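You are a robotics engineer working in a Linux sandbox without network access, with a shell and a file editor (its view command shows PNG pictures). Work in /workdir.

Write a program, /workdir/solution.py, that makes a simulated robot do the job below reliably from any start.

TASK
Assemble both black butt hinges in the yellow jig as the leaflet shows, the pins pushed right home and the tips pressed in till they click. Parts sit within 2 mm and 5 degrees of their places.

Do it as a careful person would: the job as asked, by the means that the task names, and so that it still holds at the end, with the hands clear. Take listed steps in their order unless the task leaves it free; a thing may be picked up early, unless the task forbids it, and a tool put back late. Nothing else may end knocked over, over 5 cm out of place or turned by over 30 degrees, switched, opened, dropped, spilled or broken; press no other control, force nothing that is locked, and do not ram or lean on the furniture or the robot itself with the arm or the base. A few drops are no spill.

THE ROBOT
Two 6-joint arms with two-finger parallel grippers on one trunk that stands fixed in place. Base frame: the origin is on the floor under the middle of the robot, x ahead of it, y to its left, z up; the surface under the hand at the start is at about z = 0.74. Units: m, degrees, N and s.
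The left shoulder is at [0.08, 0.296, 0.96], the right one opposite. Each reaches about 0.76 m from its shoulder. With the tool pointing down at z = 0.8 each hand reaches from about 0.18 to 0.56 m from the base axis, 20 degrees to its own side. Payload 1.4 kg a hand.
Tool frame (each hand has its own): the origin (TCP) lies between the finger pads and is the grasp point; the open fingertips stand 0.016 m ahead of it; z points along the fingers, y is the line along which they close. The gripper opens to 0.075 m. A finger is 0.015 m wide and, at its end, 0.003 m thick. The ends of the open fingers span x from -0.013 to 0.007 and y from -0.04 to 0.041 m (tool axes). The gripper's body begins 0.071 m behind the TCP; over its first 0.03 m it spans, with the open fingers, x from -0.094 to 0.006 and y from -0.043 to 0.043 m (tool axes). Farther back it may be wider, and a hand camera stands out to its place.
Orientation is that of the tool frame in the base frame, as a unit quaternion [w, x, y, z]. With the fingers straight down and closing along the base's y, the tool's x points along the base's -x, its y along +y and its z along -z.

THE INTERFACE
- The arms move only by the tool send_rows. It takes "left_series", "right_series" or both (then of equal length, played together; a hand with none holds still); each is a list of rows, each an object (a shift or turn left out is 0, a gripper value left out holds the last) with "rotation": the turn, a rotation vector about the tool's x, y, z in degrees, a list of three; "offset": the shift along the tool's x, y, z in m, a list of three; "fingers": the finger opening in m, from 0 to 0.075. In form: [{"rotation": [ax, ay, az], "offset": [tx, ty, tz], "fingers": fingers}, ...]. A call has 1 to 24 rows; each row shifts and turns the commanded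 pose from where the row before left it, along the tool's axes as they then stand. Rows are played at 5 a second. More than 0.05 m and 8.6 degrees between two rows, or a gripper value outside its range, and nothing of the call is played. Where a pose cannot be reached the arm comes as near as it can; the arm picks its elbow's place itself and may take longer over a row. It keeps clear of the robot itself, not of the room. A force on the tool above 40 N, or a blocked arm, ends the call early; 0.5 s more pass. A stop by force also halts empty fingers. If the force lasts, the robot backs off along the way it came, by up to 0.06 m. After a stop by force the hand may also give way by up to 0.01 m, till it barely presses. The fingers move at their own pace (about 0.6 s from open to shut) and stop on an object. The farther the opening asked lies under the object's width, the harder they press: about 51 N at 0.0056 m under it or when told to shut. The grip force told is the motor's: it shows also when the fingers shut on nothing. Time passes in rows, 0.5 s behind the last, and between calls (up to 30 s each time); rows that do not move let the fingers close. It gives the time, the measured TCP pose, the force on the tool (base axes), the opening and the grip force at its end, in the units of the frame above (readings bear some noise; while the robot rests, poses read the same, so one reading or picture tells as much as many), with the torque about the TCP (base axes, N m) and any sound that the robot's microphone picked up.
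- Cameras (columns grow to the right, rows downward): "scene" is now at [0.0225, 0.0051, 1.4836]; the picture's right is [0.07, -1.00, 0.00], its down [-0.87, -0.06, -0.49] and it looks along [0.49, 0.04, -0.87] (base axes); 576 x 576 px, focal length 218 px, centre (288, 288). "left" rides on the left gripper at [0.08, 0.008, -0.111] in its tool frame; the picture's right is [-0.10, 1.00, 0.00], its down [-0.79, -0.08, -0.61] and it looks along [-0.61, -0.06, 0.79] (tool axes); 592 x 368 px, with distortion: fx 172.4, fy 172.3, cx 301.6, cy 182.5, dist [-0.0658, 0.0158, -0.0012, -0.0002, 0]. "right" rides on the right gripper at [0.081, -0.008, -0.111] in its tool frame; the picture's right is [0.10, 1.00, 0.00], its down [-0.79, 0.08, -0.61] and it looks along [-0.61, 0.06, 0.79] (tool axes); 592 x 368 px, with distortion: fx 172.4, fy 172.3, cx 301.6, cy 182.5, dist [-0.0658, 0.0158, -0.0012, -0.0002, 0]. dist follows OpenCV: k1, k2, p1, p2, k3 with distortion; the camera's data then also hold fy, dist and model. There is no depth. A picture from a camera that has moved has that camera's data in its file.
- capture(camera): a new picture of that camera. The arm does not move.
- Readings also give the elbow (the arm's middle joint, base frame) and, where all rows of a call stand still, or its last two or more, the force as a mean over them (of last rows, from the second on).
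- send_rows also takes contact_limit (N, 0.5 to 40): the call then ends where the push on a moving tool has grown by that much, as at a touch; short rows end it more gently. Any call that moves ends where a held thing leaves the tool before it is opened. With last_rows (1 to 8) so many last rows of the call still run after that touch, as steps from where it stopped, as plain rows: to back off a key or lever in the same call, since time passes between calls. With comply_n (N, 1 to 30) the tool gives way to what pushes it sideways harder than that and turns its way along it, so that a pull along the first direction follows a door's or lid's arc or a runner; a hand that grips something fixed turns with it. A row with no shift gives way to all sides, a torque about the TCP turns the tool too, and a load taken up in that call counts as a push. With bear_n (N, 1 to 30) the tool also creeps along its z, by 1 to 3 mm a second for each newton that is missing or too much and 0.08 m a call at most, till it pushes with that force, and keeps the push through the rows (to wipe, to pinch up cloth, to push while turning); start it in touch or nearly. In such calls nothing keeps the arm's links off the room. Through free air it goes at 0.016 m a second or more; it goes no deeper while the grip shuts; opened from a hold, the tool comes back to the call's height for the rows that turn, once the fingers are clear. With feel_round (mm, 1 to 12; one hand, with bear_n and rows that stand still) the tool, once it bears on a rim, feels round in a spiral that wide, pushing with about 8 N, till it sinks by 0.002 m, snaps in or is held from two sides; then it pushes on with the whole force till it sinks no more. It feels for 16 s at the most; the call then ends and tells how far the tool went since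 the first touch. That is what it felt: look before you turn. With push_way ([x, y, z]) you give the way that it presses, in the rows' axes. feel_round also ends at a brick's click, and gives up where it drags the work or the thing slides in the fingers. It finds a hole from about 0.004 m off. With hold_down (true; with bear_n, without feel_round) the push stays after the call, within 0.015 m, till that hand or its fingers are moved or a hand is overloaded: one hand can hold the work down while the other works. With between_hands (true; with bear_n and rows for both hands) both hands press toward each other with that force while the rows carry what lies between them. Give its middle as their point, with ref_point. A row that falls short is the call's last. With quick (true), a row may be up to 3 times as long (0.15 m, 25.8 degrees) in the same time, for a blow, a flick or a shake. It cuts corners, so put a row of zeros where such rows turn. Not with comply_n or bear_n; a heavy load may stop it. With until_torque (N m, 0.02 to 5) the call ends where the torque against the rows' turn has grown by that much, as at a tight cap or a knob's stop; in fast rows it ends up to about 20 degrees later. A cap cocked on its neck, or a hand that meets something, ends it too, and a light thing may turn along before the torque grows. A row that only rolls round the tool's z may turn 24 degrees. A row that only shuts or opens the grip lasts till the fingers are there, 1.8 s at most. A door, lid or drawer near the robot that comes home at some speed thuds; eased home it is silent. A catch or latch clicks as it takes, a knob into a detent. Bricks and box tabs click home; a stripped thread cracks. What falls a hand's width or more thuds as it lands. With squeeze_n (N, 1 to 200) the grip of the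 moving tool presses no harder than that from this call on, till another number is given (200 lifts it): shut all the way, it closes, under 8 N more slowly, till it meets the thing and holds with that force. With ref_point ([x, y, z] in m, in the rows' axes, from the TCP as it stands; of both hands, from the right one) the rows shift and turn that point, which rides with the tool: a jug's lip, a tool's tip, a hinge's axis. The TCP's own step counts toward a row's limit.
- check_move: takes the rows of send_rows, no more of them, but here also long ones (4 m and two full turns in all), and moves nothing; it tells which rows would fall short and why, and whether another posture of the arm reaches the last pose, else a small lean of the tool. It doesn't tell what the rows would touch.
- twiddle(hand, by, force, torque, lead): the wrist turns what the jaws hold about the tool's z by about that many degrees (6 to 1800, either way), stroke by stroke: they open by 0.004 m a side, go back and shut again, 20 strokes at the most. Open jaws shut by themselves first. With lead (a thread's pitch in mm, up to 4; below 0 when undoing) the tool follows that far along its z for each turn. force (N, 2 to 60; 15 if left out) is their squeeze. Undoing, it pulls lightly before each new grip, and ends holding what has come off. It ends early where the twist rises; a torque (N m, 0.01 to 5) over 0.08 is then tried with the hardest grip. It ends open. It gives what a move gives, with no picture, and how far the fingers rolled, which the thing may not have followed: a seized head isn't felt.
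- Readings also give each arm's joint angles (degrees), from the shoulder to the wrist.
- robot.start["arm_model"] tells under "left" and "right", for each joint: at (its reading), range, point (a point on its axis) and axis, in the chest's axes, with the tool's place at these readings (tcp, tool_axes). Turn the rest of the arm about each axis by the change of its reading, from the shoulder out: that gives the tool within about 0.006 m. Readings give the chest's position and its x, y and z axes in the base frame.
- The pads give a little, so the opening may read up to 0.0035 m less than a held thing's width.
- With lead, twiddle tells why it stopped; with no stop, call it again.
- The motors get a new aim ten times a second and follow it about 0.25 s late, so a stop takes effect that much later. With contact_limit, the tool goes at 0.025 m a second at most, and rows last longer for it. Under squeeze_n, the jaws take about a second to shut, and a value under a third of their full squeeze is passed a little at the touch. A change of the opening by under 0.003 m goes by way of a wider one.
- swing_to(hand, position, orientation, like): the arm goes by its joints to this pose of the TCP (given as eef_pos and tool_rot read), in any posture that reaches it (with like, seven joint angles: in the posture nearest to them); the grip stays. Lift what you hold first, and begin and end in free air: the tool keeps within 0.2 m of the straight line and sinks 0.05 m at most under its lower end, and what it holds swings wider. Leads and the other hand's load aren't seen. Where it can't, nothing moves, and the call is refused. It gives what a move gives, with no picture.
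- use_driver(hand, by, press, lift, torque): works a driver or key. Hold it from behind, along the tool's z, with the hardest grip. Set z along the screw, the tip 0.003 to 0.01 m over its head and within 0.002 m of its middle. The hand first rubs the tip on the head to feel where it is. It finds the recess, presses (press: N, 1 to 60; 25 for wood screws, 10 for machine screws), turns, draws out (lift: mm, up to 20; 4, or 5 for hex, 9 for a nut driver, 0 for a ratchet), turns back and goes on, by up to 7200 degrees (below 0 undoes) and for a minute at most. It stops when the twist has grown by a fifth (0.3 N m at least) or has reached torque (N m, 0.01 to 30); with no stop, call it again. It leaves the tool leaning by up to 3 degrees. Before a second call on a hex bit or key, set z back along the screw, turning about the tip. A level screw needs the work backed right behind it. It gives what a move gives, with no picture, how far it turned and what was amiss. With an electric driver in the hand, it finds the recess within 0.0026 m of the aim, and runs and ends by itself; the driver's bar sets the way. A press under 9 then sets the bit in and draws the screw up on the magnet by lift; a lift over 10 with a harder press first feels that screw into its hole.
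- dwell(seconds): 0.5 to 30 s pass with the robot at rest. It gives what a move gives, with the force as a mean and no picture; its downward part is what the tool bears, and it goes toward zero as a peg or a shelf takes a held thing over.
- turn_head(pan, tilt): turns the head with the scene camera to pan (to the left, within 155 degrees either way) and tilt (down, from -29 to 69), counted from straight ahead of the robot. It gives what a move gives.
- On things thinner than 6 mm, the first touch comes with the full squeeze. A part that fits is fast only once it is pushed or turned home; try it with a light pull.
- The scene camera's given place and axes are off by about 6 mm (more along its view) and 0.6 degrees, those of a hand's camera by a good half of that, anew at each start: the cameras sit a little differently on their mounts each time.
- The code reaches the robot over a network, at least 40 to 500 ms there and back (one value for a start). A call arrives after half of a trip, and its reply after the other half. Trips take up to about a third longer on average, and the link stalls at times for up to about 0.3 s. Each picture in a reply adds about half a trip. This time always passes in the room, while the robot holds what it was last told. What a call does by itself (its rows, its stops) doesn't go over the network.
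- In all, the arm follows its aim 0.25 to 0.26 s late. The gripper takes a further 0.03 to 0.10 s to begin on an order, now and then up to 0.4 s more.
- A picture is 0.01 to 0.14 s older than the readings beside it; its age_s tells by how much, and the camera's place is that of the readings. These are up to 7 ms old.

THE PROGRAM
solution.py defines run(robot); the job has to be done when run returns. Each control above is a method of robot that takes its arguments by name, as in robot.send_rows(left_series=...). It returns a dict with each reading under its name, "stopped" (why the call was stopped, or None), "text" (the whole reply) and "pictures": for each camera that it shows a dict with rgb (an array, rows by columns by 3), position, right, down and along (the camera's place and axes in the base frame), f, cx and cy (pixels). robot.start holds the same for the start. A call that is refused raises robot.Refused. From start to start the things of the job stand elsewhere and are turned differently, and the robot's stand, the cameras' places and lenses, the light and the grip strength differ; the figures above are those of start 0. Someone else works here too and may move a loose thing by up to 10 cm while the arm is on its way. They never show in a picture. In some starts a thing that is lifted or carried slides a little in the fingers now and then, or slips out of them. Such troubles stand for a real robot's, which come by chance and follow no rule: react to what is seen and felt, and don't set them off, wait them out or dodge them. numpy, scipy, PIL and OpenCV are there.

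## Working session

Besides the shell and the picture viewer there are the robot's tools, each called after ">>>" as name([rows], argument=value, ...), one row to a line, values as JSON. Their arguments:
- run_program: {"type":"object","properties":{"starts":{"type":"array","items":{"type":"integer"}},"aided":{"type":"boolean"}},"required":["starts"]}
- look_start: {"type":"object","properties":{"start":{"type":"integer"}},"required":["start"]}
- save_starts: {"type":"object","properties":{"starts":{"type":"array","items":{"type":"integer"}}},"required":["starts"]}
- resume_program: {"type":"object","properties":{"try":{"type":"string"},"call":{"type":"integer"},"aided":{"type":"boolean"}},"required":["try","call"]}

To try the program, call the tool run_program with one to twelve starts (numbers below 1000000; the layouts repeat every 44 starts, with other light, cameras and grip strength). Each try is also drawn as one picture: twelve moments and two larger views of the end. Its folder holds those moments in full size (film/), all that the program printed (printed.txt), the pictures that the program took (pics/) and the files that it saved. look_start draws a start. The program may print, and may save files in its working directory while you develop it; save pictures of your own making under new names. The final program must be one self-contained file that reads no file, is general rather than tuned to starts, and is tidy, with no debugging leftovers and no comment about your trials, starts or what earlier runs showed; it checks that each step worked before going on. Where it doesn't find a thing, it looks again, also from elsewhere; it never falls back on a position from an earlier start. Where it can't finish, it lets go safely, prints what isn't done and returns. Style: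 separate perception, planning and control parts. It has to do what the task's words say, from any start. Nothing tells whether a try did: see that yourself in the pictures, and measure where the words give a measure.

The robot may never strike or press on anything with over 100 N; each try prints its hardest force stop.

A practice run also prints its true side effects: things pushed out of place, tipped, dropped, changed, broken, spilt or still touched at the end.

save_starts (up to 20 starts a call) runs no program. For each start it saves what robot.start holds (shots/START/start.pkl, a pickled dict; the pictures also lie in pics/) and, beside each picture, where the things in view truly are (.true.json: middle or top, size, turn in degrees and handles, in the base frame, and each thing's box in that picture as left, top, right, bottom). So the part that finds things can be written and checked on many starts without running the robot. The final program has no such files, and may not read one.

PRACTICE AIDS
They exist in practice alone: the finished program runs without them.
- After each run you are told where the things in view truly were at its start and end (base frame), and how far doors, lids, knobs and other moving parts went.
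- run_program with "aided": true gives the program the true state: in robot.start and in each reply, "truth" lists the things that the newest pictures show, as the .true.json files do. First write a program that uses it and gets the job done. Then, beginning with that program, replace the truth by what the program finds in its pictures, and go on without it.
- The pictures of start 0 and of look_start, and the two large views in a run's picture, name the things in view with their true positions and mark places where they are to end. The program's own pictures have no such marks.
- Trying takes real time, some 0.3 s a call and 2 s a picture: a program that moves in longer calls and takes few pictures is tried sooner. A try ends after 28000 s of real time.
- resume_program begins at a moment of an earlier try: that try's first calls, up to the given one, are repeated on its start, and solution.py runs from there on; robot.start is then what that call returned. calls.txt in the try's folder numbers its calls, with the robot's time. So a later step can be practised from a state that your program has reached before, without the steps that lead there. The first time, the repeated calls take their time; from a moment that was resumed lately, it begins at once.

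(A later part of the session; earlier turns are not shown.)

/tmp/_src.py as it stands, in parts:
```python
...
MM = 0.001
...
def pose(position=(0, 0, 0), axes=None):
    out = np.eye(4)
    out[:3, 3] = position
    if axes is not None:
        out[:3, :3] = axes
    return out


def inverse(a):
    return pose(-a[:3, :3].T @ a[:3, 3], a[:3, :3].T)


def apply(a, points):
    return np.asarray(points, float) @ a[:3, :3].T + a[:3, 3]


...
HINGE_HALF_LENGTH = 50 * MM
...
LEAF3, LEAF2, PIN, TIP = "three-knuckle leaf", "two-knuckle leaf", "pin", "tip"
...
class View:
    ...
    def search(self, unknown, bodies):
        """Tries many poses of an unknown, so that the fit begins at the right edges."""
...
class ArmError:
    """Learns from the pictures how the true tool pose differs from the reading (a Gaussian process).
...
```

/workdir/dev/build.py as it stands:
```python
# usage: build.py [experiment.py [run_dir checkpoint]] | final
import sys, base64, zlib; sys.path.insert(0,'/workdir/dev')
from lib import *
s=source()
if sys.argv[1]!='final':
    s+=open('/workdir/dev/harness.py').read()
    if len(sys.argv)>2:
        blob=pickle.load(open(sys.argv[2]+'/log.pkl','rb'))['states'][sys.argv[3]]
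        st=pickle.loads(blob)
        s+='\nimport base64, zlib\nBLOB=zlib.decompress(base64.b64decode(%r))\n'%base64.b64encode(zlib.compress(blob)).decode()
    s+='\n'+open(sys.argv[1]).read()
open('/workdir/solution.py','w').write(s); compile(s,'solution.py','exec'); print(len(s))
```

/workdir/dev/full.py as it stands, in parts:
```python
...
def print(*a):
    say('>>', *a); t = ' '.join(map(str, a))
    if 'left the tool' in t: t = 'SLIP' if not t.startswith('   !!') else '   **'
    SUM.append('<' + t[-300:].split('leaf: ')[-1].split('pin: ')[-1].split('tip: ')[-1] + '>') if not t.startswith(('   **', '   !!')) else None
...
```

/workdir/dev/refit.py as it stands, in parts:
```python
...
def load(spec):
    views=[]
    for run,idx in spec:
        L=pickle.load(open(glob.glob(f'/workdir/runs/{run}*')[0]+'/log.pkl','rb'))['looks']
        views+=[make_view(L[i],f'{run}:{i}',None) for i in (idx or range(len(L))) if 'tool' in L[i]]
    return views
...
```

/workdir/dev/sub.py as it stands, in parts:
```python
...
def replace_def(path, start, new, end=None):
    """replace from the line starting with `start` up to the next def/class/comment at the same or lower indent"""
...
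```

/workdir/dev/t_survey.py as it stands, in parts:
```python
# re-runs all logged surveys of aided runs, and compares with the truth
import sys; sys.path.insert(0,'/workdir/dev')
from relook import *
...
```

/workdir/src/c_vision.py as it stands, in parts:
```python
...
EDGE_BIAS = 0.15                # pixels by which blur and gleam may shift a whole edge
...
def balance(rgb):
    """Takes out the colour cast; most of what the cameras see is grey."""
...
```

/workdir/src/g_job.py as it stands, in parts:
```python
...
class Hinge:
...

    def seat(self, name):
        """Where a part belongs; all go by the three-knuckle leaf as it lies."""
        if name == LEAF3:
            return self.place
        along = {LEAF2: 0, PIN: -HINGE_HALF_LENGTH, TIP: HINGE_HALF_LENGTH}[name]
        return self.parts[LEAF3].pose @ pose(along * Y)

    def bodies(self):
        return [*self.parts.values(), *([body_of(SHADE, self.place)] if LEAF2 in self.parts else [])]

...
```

>>> save_starts(starts=[2079,2080,2081,2082,2083,2084,2085,2086,2087,2088,2089,2090,2091,2092,2093,2094,2095,2096,2097,2098])

```text
shots/2079: start.pkl, pics/000_scene.true.json, pics/000_right.true.json, pics/000_left.true.json
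shots/2080: start.pkl, pics/000_scene.true.json, pics/000_right.true.json, pics/000_left.true.json
shots/2081: start.pkl, pics/000_scene.true.json, pics/000_right.true.json, pics/000_left.true.json
shots/2082: start.pkl, pics/000_scene.true.json, pics/000_right.true.json, pics/000_left.true.json
shots/2083: start.pkl, pics/000_scene.true.json, pics/000_right.true.json, pics/000_left.true.json
shots/2084: start.pkl, pics/000_scene.true.json, pics/000_right.true.json, pics/000_left.true.json
shots/2085: start.pkl, pics/000_scene.true.json, pics/000_right.true.json, pics/000_left.true.json
shots/2086: start.pkl, pics/000_scene.true.json, pics/000_right.true.json, pics/000_left.true.json
shots/2087: start.pkl, pics/000_scene.true.json, pics/000_right.true.json, pics/000_left.true.json
shots/2088: start.pkl, pics/000_scene.true.json, pics/000_right.true.json, pics/000_left.true.json
shots/2089: start.pkl, pics/000_scene.true.json, pics/000_right.true.json, pics/000_left.true.json
shots/2090: start.pkl, pics/000_scene.true.json, pics/000_right.true.json, pics/000_left.true.json
shots/2091: start.pkl, pics/000_scene.true.json, pics/000_right.true.json, pics/000_left.true.json
shots/2092: start.pkl, pics/000_scene.true.json, pics/000_right.true.json, pics/000_left.true.json
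shots/2093: start.pkl, pics/000_scene.true.json, pics/000_right.true.json, pics/000_left.true.json
shots/2094: start.pkl, pics/000_scene.true.json, pics/000_right.true.json, pics/000_left.true.json
shots/2095: start.pkl, pics/000_scene.true.json, pics/000_right.true.json, pics/000_left.true.json
shots/2096: start.pkl, pics/000_scene.true.json, pics/000_right.true.json, pics/000_left.true.json
shots/2097: start.pkl, pics/000_scene.true.json, pics/000_right.true.json, pics/000_left.true.json
shots/2098: start.pkl, pics/000_scene.true.json, pics/000_right.true.json, pics/000_left.true.json
```

```bash
cd /workdir && python3 dev/x17.py
```

```text
scene 148
   R low 0.91@20 0.94@2080 0.95@45 0.95@2024 | med 1.01 | high 1.08@13 1.08@2014 1.09@6 1.09@2098
   B low 0.87@6 0.87@2014 0.89@13 0.89@2098 | med 0.96 | high 1.02@2088 1.02@2022 1.03@35 1.07@20
   resid low -0.05@2014 -0.04@2087 -0.04@27 -0.04@2040 | med -0.00 | high 0.04@2085 0.04@41 0.04@2041 0.04@2081
   lum low 60.33@19 61.67@44 62.67@2036 63.67@2046 | med 86.17 | high 123.33@2012 126.33@2027 126.33@2031 128.33@2040
   noise low 0.77@2058 0.77@2091 0.77@2046 0.77@6 | med 0.88 | high 0.99@2031 0.99@2061 0.99@2021 0.99@2082
   sharp low 1.98@1 2.00@2056 2.02@2004 2.04@21 | med 2.31 | high 2.64@2044 2.65@2085 2.66@2034 2.70@2001
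   sat low 0.00@3 0.00@8 0.00@2004 0.00@44 | med 0.00 | high 0.03@2031 0.04@2021 0.04@31 0.04@2027
left 148
   R low 0.90@2061 0.91@29 0.93@2049 0.94@2033 | med 1.00 | high 1.07@2083 1.07@2077 1.08@46 1.13@45
   B low 0.87@45 0.90@46 0.90@2072 0.90@2051 | med 0.97 | high 1.04@2049 1.05@35 1.06@29 1.07@2061
   resid low -0.00@2008 0.00@2073 0.00@17 0.01@31 | med 0.02 | high 0.07@25 0.07@2035 0.09@14 0.11@41
   lum low 60.33@19 64.67@34 64.67@2007 65.00@44 | med 87.00 | high 125.67@31 127.67@2063 130.50@2012 144.33@2040
   noise low 0.71@6 0.71@42 0.71@2024 0.77@15 | med 0.82 | high 0.99@2061 1.04@17 1.04@2047 1.10@41
   sharp low 1.47@2095 1.49@42 1.57@2091 1.59@2077 | med 1.96 | high 2.43@33 2.45@24 2.48@32 2.48@2067
   sat low 0.00@0 0.00@6 0.00@5 0.00@4 | med 0.00 | high 0.05@2027 0.06@2040 0.07@2093 0.08@2012
right 148
   R low 0.69@406 0.89@2025 0.91@2024 0.94@2052 | med 1.01 | high 1.09@2053 1.09@2014 1.10@2077 1.13@2094
   B low 0.88@2094 0.88@2053 0.89@2077 0.89@2014 | med 0.96 | high 1.04@20 1.04@2024 1.05@2025 1.25@406
   resid low -0.01@36 -0.01@40 -0.00@18 -0.00@2086 | med 0.01 | high 0.04@2035 0.04@2044 0.04@2032 0.07@406
   lum low 56.00@37 64.00@2014 64.00@2057 68.67@34 | med 86.17 | high 120.17@2063 130.50@40 134.33@2040 136.33@406
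   noise low 0.71@2014 0.71@37 0.71@4 0.71@14 | med 0.82 | high 0.93@2096 0.93@16 0.99@2093 0.99@40
   sharp low 1.53@2039 1.59@2025 1.59@17 1.61@2075 | med 1.99 | high 2.68@2093 2.70@39 2.73@12 2.75@2015
   sat low 0.00@0 0.00@6 0.00@5 0.00@4 | med 0.00 | high 0.04@2087 0.05@2027 0.06@2040 0.08@406
```

```bash
cd /workdir && awk '/=== two-knuckle/{n++} n==2' runs/029_start400/notes.txt | sed -n 1,34p | grep -v "sway" | cut -c1-260; grep -h "plan (" runs/02[789]_*/notes.txt | wc -l; for d in runs/02[5789]_*; do awk -v d=$d '/=== two-knuckle/{on=1;s=""} /=== [^t]|=== ti|=== th/{on=0} on&&/plan \(/{printf "\n%s %s %s:", substr(d,6), $2, $3} on&&/feed/{printf " %s", $5}' $d/notes.txt; done | awk 'NF>5 || $3 ~ /l-/' | cut -c1-120
```

```text
=== two-knuckle leaf c244 t=367.9
L50 c246 survey l surprise[0.2 -1.4 -0.3 -0.0 0.0 -0.2] sup 0.99/216 0.2s
   see two-knuckle leaf [408.1 436.4 761.1] yaw -0.1 tilt 0.0 True  TRUE[-36 367 24] err[0.6 -2.0 0.5] tilt90 z[0.758, 0.771] 4.9s
   plan (s0 l-8>-8) [1] grip [1.6 21.5 11.4] strain 0.4 0.0 1.0s
L51 c248 take l surprise[1.8 -1.4 0.3 -0.2 -0.2 -0.1] sup 0.99/142 0.93/71 moved[0.1 -0.1 0.0 0.0 0.0 -0.2] TRUE[-36 367 24] err[0.7 -2.0 0.5] tilt90 z[0.758, 0.771] 0.2s
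L52 c251 take l surprise[0.2 0.8 -0.6 -0.0 -0.1 0.0] sup 0.99/145 0.96/69 moved[-0.1 -0.0 0.0 0.0 0.0 -0.1] TRUE[-36 367 24] err[0.6 -2.0 0.5] tilt90 z[0.758, 0.771] 0.2s
L53 c254 take l surprise[0.9 -0.7 0.3 -0.0 -0.1 -0.1] sup 0.99/149 0.96/72 moved[-0.1 -0.0 0.0 0.0 0.0 -0.1] TRUE[-36 367 24] err[0.5 -2.0 0.5] tilt90 z[0.758, 0.771] 0.2s
L54 c260 take l surprise[0.5 -0.4 0.2 0.0 -0.0 -0.1] sup 0.98/139 0.91/48 slid[-0.0 0.4 -0.1 0.2 0.5 -0.4] TRUE[-35 367 57] err[0.0 -1.6 0.6] tilt90 z[0.791, 0.804] 0.2s
L55 c262 approaches l surprise[2.0 -0.1 0.2 -0.0 -0.7 0.1] sup 0.72/448 0.96/51 slid[0.0 0.2 0.1 -0.0 0.1 -0.1] injig[1.3 3.6 30.2 0.2 -0.7 0.0] TRUE[-78 4 60] err[-0.3 -0.4 0.5] tilt90 z[0.793, 0.807] 0.6s
L56 c265 approaches l surprise[0.3 -0.6 0.5 0.2 -0.1 -0.2] sup 0.73/463 0.95/50 slid[0.1 0.1 -0.0 -0.0 0.2 -0.0] injig[-2.6 0.6 19.6 0.3 0.5 -0.2] TRUE[-83 1 49] err[0.8 -0.4 1.2] tilt90 z[0.783, 0.796] 0.5s
L57 c267 approaches l surprise[0.0 -0.7 0.0 -0.1 0.2 0.1] sup 0.75/516 0.89/50 slid[0.0 0.3 0.6 0.3 -0.5 -0.1] injig[-2.4 0.5 16.1 0.4 -0.4 -0.3] TRUE[-82 0 45] err[0.0 0.6 1.5] tilt91 z[0.778, 0.793] 0.6s
   feed False c267-272 short 13.0 till 0.5 miss [1.6 -1.1 13.0 0.0 -0.5 -0.1] F [0.3 -0.6 7.5] lead [-4 3 -14 0 1 0]
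   feed False c278-282 short 5.5 till 0.5 miss [-1.0 1.1 5.5 0.1 0.2 0.1] F [0.6 -1.4 8.9] lead [-0 0 -20 -0 0 -0]
L58 c287 approaches l surprise[0.2 -0.4 0.1 0.0 -0.0 -0.0] sup 0.73/454 0.86/53 slid[-0.1 -0.5 -0.5 0.6 2.0 0.0] injig[-3.1 -0.0 26.3 0.7 2.3 0.0] TRUE[-83 0 56] err[0.3 -0.0 1.3] tilt90 z[0.789, 0.804] 0.5s
L59 c290 approaches l surprise[-0.1 0.4 0.4 0.1 0.1 0.0] sup 0.73/452 0.95/52 slid[0.1 0.2 0.1 -0.3 0.2 -0.0] injig[-2.9 1.3 20.4 -0.4 0.5 -0.0] TRUE[-83 1 50] err[0.5 0.3 1.1] tilt91 z[0.783, 0.798] 0.6s
L60 c293 approaches l surprise[-0.1 0.4 -0.0 0.1 0.1 -0.0] sup 0.77/509 0.93/47 slid[0.0 0.1 0.2 0.2 -0.2 -0.0] injig[-2.9 2.6 16.9 0.0 -0.2 -0.1] TRUE[-83 3 46] err[0.5 -0.4 1.3] tilt91 z[0.779, 0.794] 0.6s
L61 c298 approaches l surprise[0.1 -0.9 -0.0 0.1 -0.2 -0.0] sup 0.77/501 0.85/49 slid[0.0 0.1 0.2 0.3 -0.9 0.2] injig[-1.9 0.0 14.5 0.6 -1.0 0.3] TRUE[-82 0 44] err[0.5 -0.1 0.7] tilt91 z[0.777, 0.791] 0.7s
   feed False c299-304 short 12.6 till 0.5 miss [1.2 -1.1 12.6 -0.1 -0.3 -0.0] F [-0.7 0.4 7.1] lead [-2 3 -15 0 1 0]
   feed False c308-312 short 5.9 till 0.5 miss [-0.3 0.1 5.9 0.3 0.3 0.0] F [-0.6 0.0 9.3] lead [-0 2 -22 -0 0 -0]
L62 c317 approaches l surprise[0.8 0.2 0.3 -0.1 -0.2 -0.0] sup 0.72/449 0.97/51 slid[-0.1 -0.4 -0.7 0.3 1.3 -0.1] injig[-0.4 -1.3 29.2 0.2 1.1 -0.1] TRUE[-80 -1 59] err[-0.0 -0.3 1.0] tilt90 z[0.792, 0.806] 0.6s
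L63 c319 approaches l surprise[-0.6 0.7 -0.2 0.1 0.2 0.1] sup 0.73/464 0.93/52 slid[0.0 0.0 0.0 -0.0 0.2 -0.1] injig[-2.4 -0.8 19.3 -0.1 0.5 -0.2] TRUE[-82 -1 49] err[-0.0 0.2 0.9] tilt91 z[0.782, 0.796] 0.6s
L64 c322 approaches l surprise[-0.5 0.1 -0.0 0.0 0.0 -0.1] sup 0.75/483 0.86/34 slid[-0.0 0.0 -0.0 -0.1 0.1 -0.1] injig[-2.2 -1.2 16.1 -0.2 0.1 -0.0] TRUE[-82 -1 46] err[0.2 -0.2 0.7] tilt91 z[0.778, 0.794] 0.6s
   feed False c322-327 short 12.5 till 0.5 miss [0.7 -0.8 12.5 -0.1 -0.5 0.1] F [1.5 -0.5 5.8] lead [-1 3 -12 0 1 -0]
   feed False c334-338 short 6.6 till 0.5 miss [-1.7 1.4 6.6 0.7 0.0 -0.1] F [0.5 -0.1 10.3] lead [2 -1 -20 -1 0 0]
L65 c342 approaches l surprise[0.6 0.2 0.3 0.1 -0.2 0.1] sup 0.72/429 0.90/52 slid[0.0 -0.2 -0.2 -0.2 0.1 0.1] injig[-2.9 -0.7 29.4 0.1 -0.1 0.1] TRUE[-83 0 59] err[0.5 -0.8 0.9] tilt90 z[0.792, 0.807] 0.7s
L66 c345 approaches l surprise[-1.3 -0.5 -0.4 0.0 0.1 -0.1] sup 0.75/473 0.93/54 slid[0.0 0.2 0.2 -0.1 -0.1 -0.1] injig[-4.7 -0.1 20.7 -0.2 -0.2 -0.2] TRUE[-85 0 50] err[0.7 -0.1 1.2] tilt91 z[0.782, 0.798] 0.6s
L67 c348 approaches l surprise[-0.5 -0.6 0.6 -0.1 0.1 -0.2] sup 0.78/519 0.94/51 slid[0.0 0.1 0.2 0.1 -0.3 0.0] injig[-3.2 -1.0 17.0 -0.1 -0.3 0.0] TRUE[-83 -1 46] err[0.2 -0.0 1.4] tilt91 z[0.779, 0.794] 0.7s
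L68 c351 approaches l surprise[0.3 -0.5 0.1 0.0 -0.1 -0.1] sup 0.76/482 0.89/33 slid[-0.0 0.1 0.1 0.0 -0.1 -0.0] injig[-3.2 -0.4 15.2 -0.1 -0.3 -0.0] TRUE[-83 0 45] err[0.2 -0.4 0.6] tilt91 z[0.777, 0.792] 0.6s
   feed False c351-356 short 12.3 till 0.5 miss [1.7 -0.5 12.3 -0.2 -0.3 0.1] F [-2.7 0.4 6.6] lead [-2 4 -15 1 1 -0]
   feed False c362-366 short 6.1 till 0.5 miss [0.5 1.2 6.1 0.4 0.1 0.0] F [0.3 -0.5 10.8] lead [-1 2 -23 -0 0 0]
297
025_start110 (s0 l-8>-8): 1.1
025_start37 (s0 l-8>-8): 1.0
027_start204 (s0 l-8>-8): 0.4
028_start312 (s0 l-8>-8): 1.8
029_start400 (s0 l-8>-8): 13.0 5.5 12.6 5.9 12.5 6.6 12.3 6.1 11.9 0.5
```

```bash
cd /workdir && awk '/=== two-knuckle/{n++} n==2' runs/029_start400/notes.txt | grep -E "sway|holes|feed" | cut -c1-330 | tail -9; awk '/=== three-knuckle/{n++} n==2' runs/029_start400/notes.txt | grep -E "holes|feed" | head -2; python3 - <<'EOF'
import pickle,numpy as np
C=pickle.load(open('/workdir/runs/029_start400/log.pkl','rb'))['calls']
for c in C:
    if 266<=c[0]<=284 or 376<=c[0]<=396:
        r=c[3]; T=[t for t in r.get('truth') or [] if 'leaf' in t['name'] and 'leaflet' not in t['name'] and t['centre'][0]<0.44 and t['centre'][1]<0.15]
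        print(c[0],c[1][:4],np.round(np.array(r.get('left_eef_pos',[0]*3))*1000,1),r.get('left_force'),r.get('left_finger_gap'),[(t['name'][:3],t['centre'],t['tilt'],t['foot_top_z']) for t in T])
EOF
```

```text
   sway True [1.4 0.3 12.1]F[0 -1 9] [1.6 0.9 12.0]F[-1 -2 8] [1.7 1.3 12.2]F[0 -2 9] [-0.4 2.3 5.3]F[0 -4 5] [0.1 0.3 5.3]F[0 -1 4]
   feed True c391-396 short 0.5 till 0.5 miss [1.4 -0.9 0.5 -0.3 -0.2 0.0] F [-0.5 -1.2 10.9] lead [-3 6 -17 1 1 -0]
   holes thr [0.0 -0.5] [-0.3 -0.1] [0.3 -0.4] [-0.3 -0.0]
   holes two [-0.3 -0.3] [-0.4 -0.2] [-0.5 -0.5] [-0.6 -0.1]
   feed True c431-434 short 80.1 till 83.0 miss [-0.9 -80.1 -0.3 0.1 0.1 -0.1] F [-0.9 -0.8 1.4] lead [2 0 -1 -0 -0 0]
   feed True c434-439 short 51.5 till 52.0 miss [-0.4 -51.4 0.0 0.2 0.1 0.0] F [0.1 0.2 1.0] lead [2 1 -2 -0 -0 0]
   feed True c446-460 short -0.3 till 4.0 miss [-0.5 0.4 0.5 -0.3 0.3 0.1] F [-2.7 -3.4 6.2] lead [7 10 -2 2 -2 0]
   feed False c496-503 short 2.1 till 2.0 miss [-1.5 2.1 0.0 0.9 0.4 0.6] F [-1.3 4.4 3.6] lead [4 -9 1 -2 -1 -1]
   feed False c523-530 short -0.3 till -3.0 miss [-0.6 0.3 -0.3 -0.9 0.2 -0.5] F [-1.7 -3.6 1.2] lead [1 11 -3 2 -1 1]
   feed True c234-239 short -0.3 till 0.5 miss [-1.8 0.8 -0.3 0.2 0.4 -0.3] F [-0.6 0.9 -1.3] lead [3 0 3 -0 -1 -0]
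   holes thr [-2.7 -0.5] [-2.8 -0.2] [-2.4 -0.4] [-2.9 0.1]
266 send [382.5 100.6 798.2] [-1.4, 0.7, -0.4] 0.012 [('thr', [0.402, 0.08, 0.77], 90, [0.764, 0.777]), ('two', [0.368, 0.08, 0.785], 91, [0.778, 0.793])]
267 capt [0 0 0] None None [('thr', [0.402, 0.08, 0.77], 90, [0.764, 0.777]), ('two', [0.368, 0.08, 0.785], 91, [0.778, 0.793])]
268 send [383.   99.3 795.9] [-0.2, 0.2, -0.5] 0.012 [('thr', [0.402, 0.08, 0.77], 90, [0.764, 0.777]), ('two', [0.368, 0.079, 0.783], 91, [0.776, 0.791])]
269 send [383.7  98.8 795.6] [1.7, -0.7, 1.1] 0.012 [('thr', [0.402, 0.08, 0.77], 90, [0.764, 0.777]), ('two', [0.369, 0.079, 0.783], 91, [0.776, 0.791])]
270 send [384.   98.7 795.3] [-1.1, -0.4, 4.1] 0.012 [('thr', [0.402, 0.08, 0.77], 90, [0.764, 0.777]), ('two', [0.369, 0.079, 0.783], 91, [0.776, 0.791])]
271 send [384.3  99.2 795.2] [0.0, -0.2, 5.1] 0.012 [('thr', [0.402, 0.08, 0.77], 90, [0.764, 0.777]), ('two', [0.369, 0.079, 0.783], 91, [0.776, 0.791])]
272 send [384.4  99.  795.1] [0.3, -0.6, 7.5] 0.012 [('thr', [0.402, 0.08, 0.77], 90, [0.764, 0.777]), ('two', [0.369, 0.079, 0.783], 91, [0.776, 0.791])]
273 send [384.1  99.9 794.8] [-1.0, -0.5, 5.9] 0.012 [('thr', [0.402, 0.08, 0.77], 90, [0.764, 0.777]), ('two', [0.369, 0.079, 0.783], 91, [0.776, 0.791])]
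274 send [384.  100.6 795. ] [-1.0, -0.3, 6.2] 0.012 [('thr', [0.402, 0.08, 0.77], 90, [0.764, 0.777]), ('two', [0.369, 0.079, 0.783], 91, [0.775, 0.791])]
275 send [383.7 101.5 794.8] [-2.3, -0.5, 6.3] 0.012 [('thr', [0.402, 0.08, 0.77], 90, [0.764, 0.777]), ('two', [0.369, 0.079, 0.783], 91, [0.775, 0.791])]
276 send [383.9 101.6 795. ] [0.3, -2.1, 8.0] 0.012 [('thr', [0.402, 0.08, 0.77], 90, [0.764, 0.777]), ('two', [0.369, 0.08, 0.783], 91, [0.775, 0.791])]
277 send [381.4 103.5 789.6] [2.6, -5.9, 4.4] 0.012 [('thr', [0.401, 0.08, 0.771], 90, [0.764, 0.777]), ('two', [0.366, 0.082, 0.777], 90, [0.771, 0.784])]
278 send [381.2 100.6 789.2] [-0.1, 0.4, 4.1] 0.012 [('thr', [0.401, 0.08, 0.77], 90, [0.764, 0.777]), ('two', [0.366, 0.081, 0.777], 90, [0.771, 0.784])]
279 send [381.9 101.2 789.1] [0.8, -0.3, 5.2] 0.012 [('thr', [0.401, 0.08, 0.77], 90, [0.764, 0.777]), ('two', [0.366, 0.081, 0.777], 90, [0.771, 0.784])]
280 send [382.1 101.4 789. ] [2.0, -2.0, 5.6] 0.012 [('thr', [0.401, 0.08, 0.77], 90, [0.764, 0.777]), ('two', [0.366, 0.081, 0.777], 90, [0.771, 0.784])]
281 send [381.8 101.1 788.6] [0.2, 0.5, 6.9] 0.012 [('thr', [0.401, 0.08, 0.77], 90, [0.764, 0.777]), ('two', [0.366, 0.081, 0.777], 90, [0.771, 0.784])]
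282 send [381.7 100.9 787.7] [0.6, -1.4, 8.9] 0.012 [('thr', [0.401, 0.08, 0.77], 90, [0.764, 0.777]), ('two', [0.366, 0.081, 0.777], 90, [0.77, 0.784])]
283 send [380.6 100.4 797. ] [-0.7, -0.4, -1.4] 0.012 [('thr', [0.401, 0.08, 0.77], 90, [0.764, 0.777]), ('two', [0.366, 0.081, 0.784], 90, [0.777, 0.792])]
284 send [382.6  99.3 800.9] [-0.1, 0.9, -1.0] 0.012 [('thr', [0.401, 0.08, 0.77], 90, [0.764, 0.777]), ('two', [0.368, 0.08, 0.788], 90, [0.781, 0.796])]
376 send [383.4 100.6 801.7] [-1.3, 0.5, -1.0] 0.012 [('thr', [0.401, 0.08, 0.77], 90, [0.764, 0.777]), ('two', [0.369, 0.08, 0.789], 91, [0.781, 0.796])]
377 capt [0 0 0] None None [('thr', [0.401, 0.08, 0.77], 90, [0.764, 0.777]), ('two', [0.369, 0.08, 0.789], 91, [0.781, 0.796])]
378 send [384.4  98.4 801.8] [1.8, 0.0, -1.5] 0.012 [('thr', [0.401, 0.08, 0.77], 90, [0.764, 0.777]), ('two', [0.37, 0.079, 0.789], 91, [0.781, 0.797])]
379 send [384.3 100.7 799.9] [-2.7, 1.9, -1.6] 0.012 [('thr', [0.401, 0.08, 0.77], 90, [0.764, 0.777]), ('two', [0.369, 0.08, 0.787], 91, [0.78, 0.795])]
380 capt [0 0 0] None None [('thr', [0.401, 0.08, 0.77], 90, [0.764, 0.777]), ('two', [0.369, 0.08, 0.787], 91, [0.78, 0.794])]
381 send [384.7 100.4 796.4] [-0.2, 0.1, -0.6] 0.012 [('thr', [0.401, 0.08, 0.77], 90, [0.764, 0.777]), ('two', [0.37, 0.08, 0.784], 91, [0.777, 0.791])]
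382 send [385.3 100.4 795.4] [0.0, -1.3, 2.2] 0.012 [('thr', [0.401, 0.08, 0.77], 90, [0.764, 0.777]), ('two', [0.37, 0.08, 0.783], 91, [0.776, 0.791])]
383 send [385.3 100.1 795. ] [-0.5, -1.0, 5.9] 0.012 [('thr', [0.401, 0.08, 0.77], 90, [0.764, 0.777]), ('two', [0.37, 0.08, 0.783], 91, [0.776, 0.791])]
384 send [385.6 100.3 795.1] [0.5, -1.6, 6.9] 0.012 [('thr', [0.401, 0.08, 0.77], 90, [0.764, 0.777]), ('two', [0.37, 0.08, 0.783], 91, [0.776, 0.791])]
385 send [385.6 100.6 794.7] [-1.1, -1.4, 7.6] 0.012 [('thr', [0.401, 0.08, 0.77], 90, [0.764, 0.777]), ('two', [0.37, 0.08, 0.783], 91, [0.776, 0.791])]
386 send [385.5 100.4 794.6] [-0.3, -0.8, 9.5] 0.012 [('thr', [0.401, 0.08, 0.77], 90, [0.764, 0.777]), ('two', [0.37, 0.08, 0.783], 91, [0.776, 0.791])]
387 send [385.6 100.9 794.7] [0.3, -0.7, 9.2] 0.012 [('thr', [0.401, 0.08, 0.77], 90, [0.764, 0.777]), ('two', [0.37, 0.08, 0.783], 91, [0.776, 0.791])]
388 send [385.8 101.5 794.6] [-1.4, -1.7, 8.3] 0.012 [('thr', [0.401, 0.08, 0.77], 90, [0.764, 0.777]), ('two', [0.37, 0.08, 0.783], 91, [0.776, 0.791])]
389 send [385.9 101.9 794.8] [0.3, -1.9, 8.9] 0.012 [('thr', [0.401, 0.08, 0.77], 90, [0.764, 0.777]), ('two', [0.37, 0.08, 0.783], 91, [0.776, 0.791])]
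390 send [383.8 102.9 787.9] [0.4, -4.0, 5.1] 0.012 [('thr', [0.403, 0.08, 0.77], 90, [0.764, 0.777]), ('two', [0.369, 0.081, 0.776], 91, [0.769, 0.784])]
391 send [384.3 100.9 787.9] [0.5, -0.8, 4.4] 0.012 [('thr', [0.403, 0.08, 0.771], 90, [0.764, 0.777]), ('two', [0.369, 0.081, 0.776], 91, [0.769, 0.784])]
392 send [384.4 101.  787.6] [0.2, -0.3, 6.4] 0.012 [('thr', [0.403, 0.08, 0.771], 90, [0.764, 0.777]), ('two', [0.369, 0.081, 0.776], 91, [0.768, 0.784])]
393 send [385.8  99.9 783.6] [-0.4, 0.5, 5.0] 0.012 [('thr', [0.404, 0.08, 0.77], 90, [0.764, 0.777]), ('two', [0.37, 0.08, 0.772], 91, [0.764, 0.78])]
394 send [385.8 100.  783.4] [-0.2, -1.1, 8.0] 0.012 [('thr', [0.404, 0.08, 0.77], 90, [0.764, 0.777]), ('two', [0.37, 0.08, 0.772], 91, [0.764, 0.78])]
395 send [385.9 100.1 783.3] [-0.8, 0.0, 9.3] 0.012 [('thr', [0.404, 0.08, 0.77], 90, [0.764, 0.777]), ('two', [0.37, 0.08, 0.772], 91, [0.764, 0.78])]
396 send [385.6  99.7 783.1] [-0.5, -1.2, 10.9] 0.012 [('thr', [0.404, 0.08, 0.77], 90, [0.764, 0.777]), ('two', [0.37, 0.08, 0.772], 91, [0.764, 0.78])]
```

```bash
cd /workdir && python3 - <<'EOF'
import glob,re,numpy as np
X=[]
for d in sorted(glob.glob('runs/02[5789]_*')):
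    step=None; miss=None
    for n in open(d+'/notes.txt'):
        if n.startswith('==='): step=n[4:9]; miss=None
        if step=='three' and n.startswith('   feed'): miss=[float(x) for x in re.search(r'miss \[(.*?)\]',n).group(1).split()]
        if step=='three' and n.startswith('   holes thr') and miss:
            v=[[float(x) for x in m.split()] for m in re.findall(r'\[(.*?)\]',n)]
            if v: X.append((np.median(v,axis=0)[0],miss[0],d[5:]))
            miss=None
X.sort(); print(len(X)); print([(round(a,1),b,c) for a,b,c in X[:10]]); print(np.percentile([x[0] for x in X],[5,25,50,75,95]), np.corrcoef([x[0] for x in X],[x[1] for x in X])[0,1])
EOF
```

```text
83
[(np.float64(-2.8), 1.2, '025_start17'), (np.float64(-2.8), -1.8, '029_start400'), (np.float64(-2.2), -0.2, '028_start319'), (np.float64(-2.0), -0.4, '028_start313'), (np.float64(-1.9), -0.9, '027_start210'), (np.float64(-1.9), -0.4, '027_start209'), (np.float64(-1.8), 0.1, '028_start322'), (np.float64(-1.8), -1.0, '025_start37'), (np.float64(-1.4), -0.0, '028_start323'), (np.float64(-1.4), 0.0, '025_start9')]
[-1.9   -0.925 -0.35   0.05   0.4  ] 0.5980841942994248
```

```bash
cd /workdir && python3 - <<'EOF'
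import sys; sys.path.insert(0,'/workdir/dev')
from sub import *
replace_def('src/g_job.py','    def seat(self, name','''
    def seat(self, name):
        """Where a part belongs; all go by the three-knuckle leaf as it lies, as far as the nest's wall lets them."""
        if name == LEAF3:
            return self.place
        x, y, z = apply(inverse(self.place), self.parts[LEAF3].pose[:3, 3])
        along = {LEAF2: 0, PIN: -HINGE_HALF_LENGTH, TIP: HINGE_HALF_LENGTH}[name]
        return self.place @ pose((max(x, -0.9 * MM) if name == LEAF2 else x, y + along, z))
''')
EOF
python3 dev/build.py dev/full.py
(timeout 500 python3 dev/t_survey.py 029_start406 029_start403 028_start313 029_start323 2>&1 | tail -30)
```

```text
103186
028_start313 0th:120,112,55,48  9tw:120,115,72  20pi:52(ERR 6),4(ERR 6)  30ti:12(ERR 6),9(ERR 6)  41th:115,76  52tw:113  62pi:6(ERR 7)  73ti:7(ERR 6)
029_start323 0th:137,117,99,89  11tw:130,123,102  20pi:75,61  31ti:19,15  42th:124,100  51tw:122  62pi:52  67pi+:80s  72pi+:92s  77pi+:88s  88ti:18
029_start403 0th:122(ERR 7),94(ERR 7),54(ERR 7),42(ERR 6)  9tw:138(ERR 7),107(ERR 7),49(ERR 7)  18pi:72(ERR 5),19(ERR 5)  31pi:71(ERR 5),38(ERR 5)  41pi:84(ERR 5),27  50pi:88(ERR 6),31  60pi:86(ERR 5),42(ERR 5)  69pi:85(ERR 6),39
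029_start406 0th:116,99,85,76  11tw:118,88,81  20pi:46,34  21pi:59,41  22pi:51,38  23pi:22,10  24pi:51,44  25pi:MISS[-19 -332 24],MISS[29 -332 24]  26pi:  27pi:58,32  28pi:59,44  29pi:40,36  41ti:12,10  50th:90,85  59tw:91  68pi:29  69pi:47  70pi:39  71pi:8  72pi:47  73pi:MISS[29 -332 24]  74pi:  75pi:27  76pi:46  77pi:41  78pi:7  79pi:42  80pi:MISS[29 -332 24]  81pi:  82pi:31  83pi:46  84pi:38  85pi:6  86pi:37  87pi:MISS[29 -332 24]  88pi:  89pi:30  90pi:46  91pi:36  92pi:9  93pi:53  94pi:MISS[29 -332 24]  95pi:  96pi:28  97pi:45  98pi:37  99pi:6  100pi:40  101pi:MISS[29 -332 24]  102pi:
```

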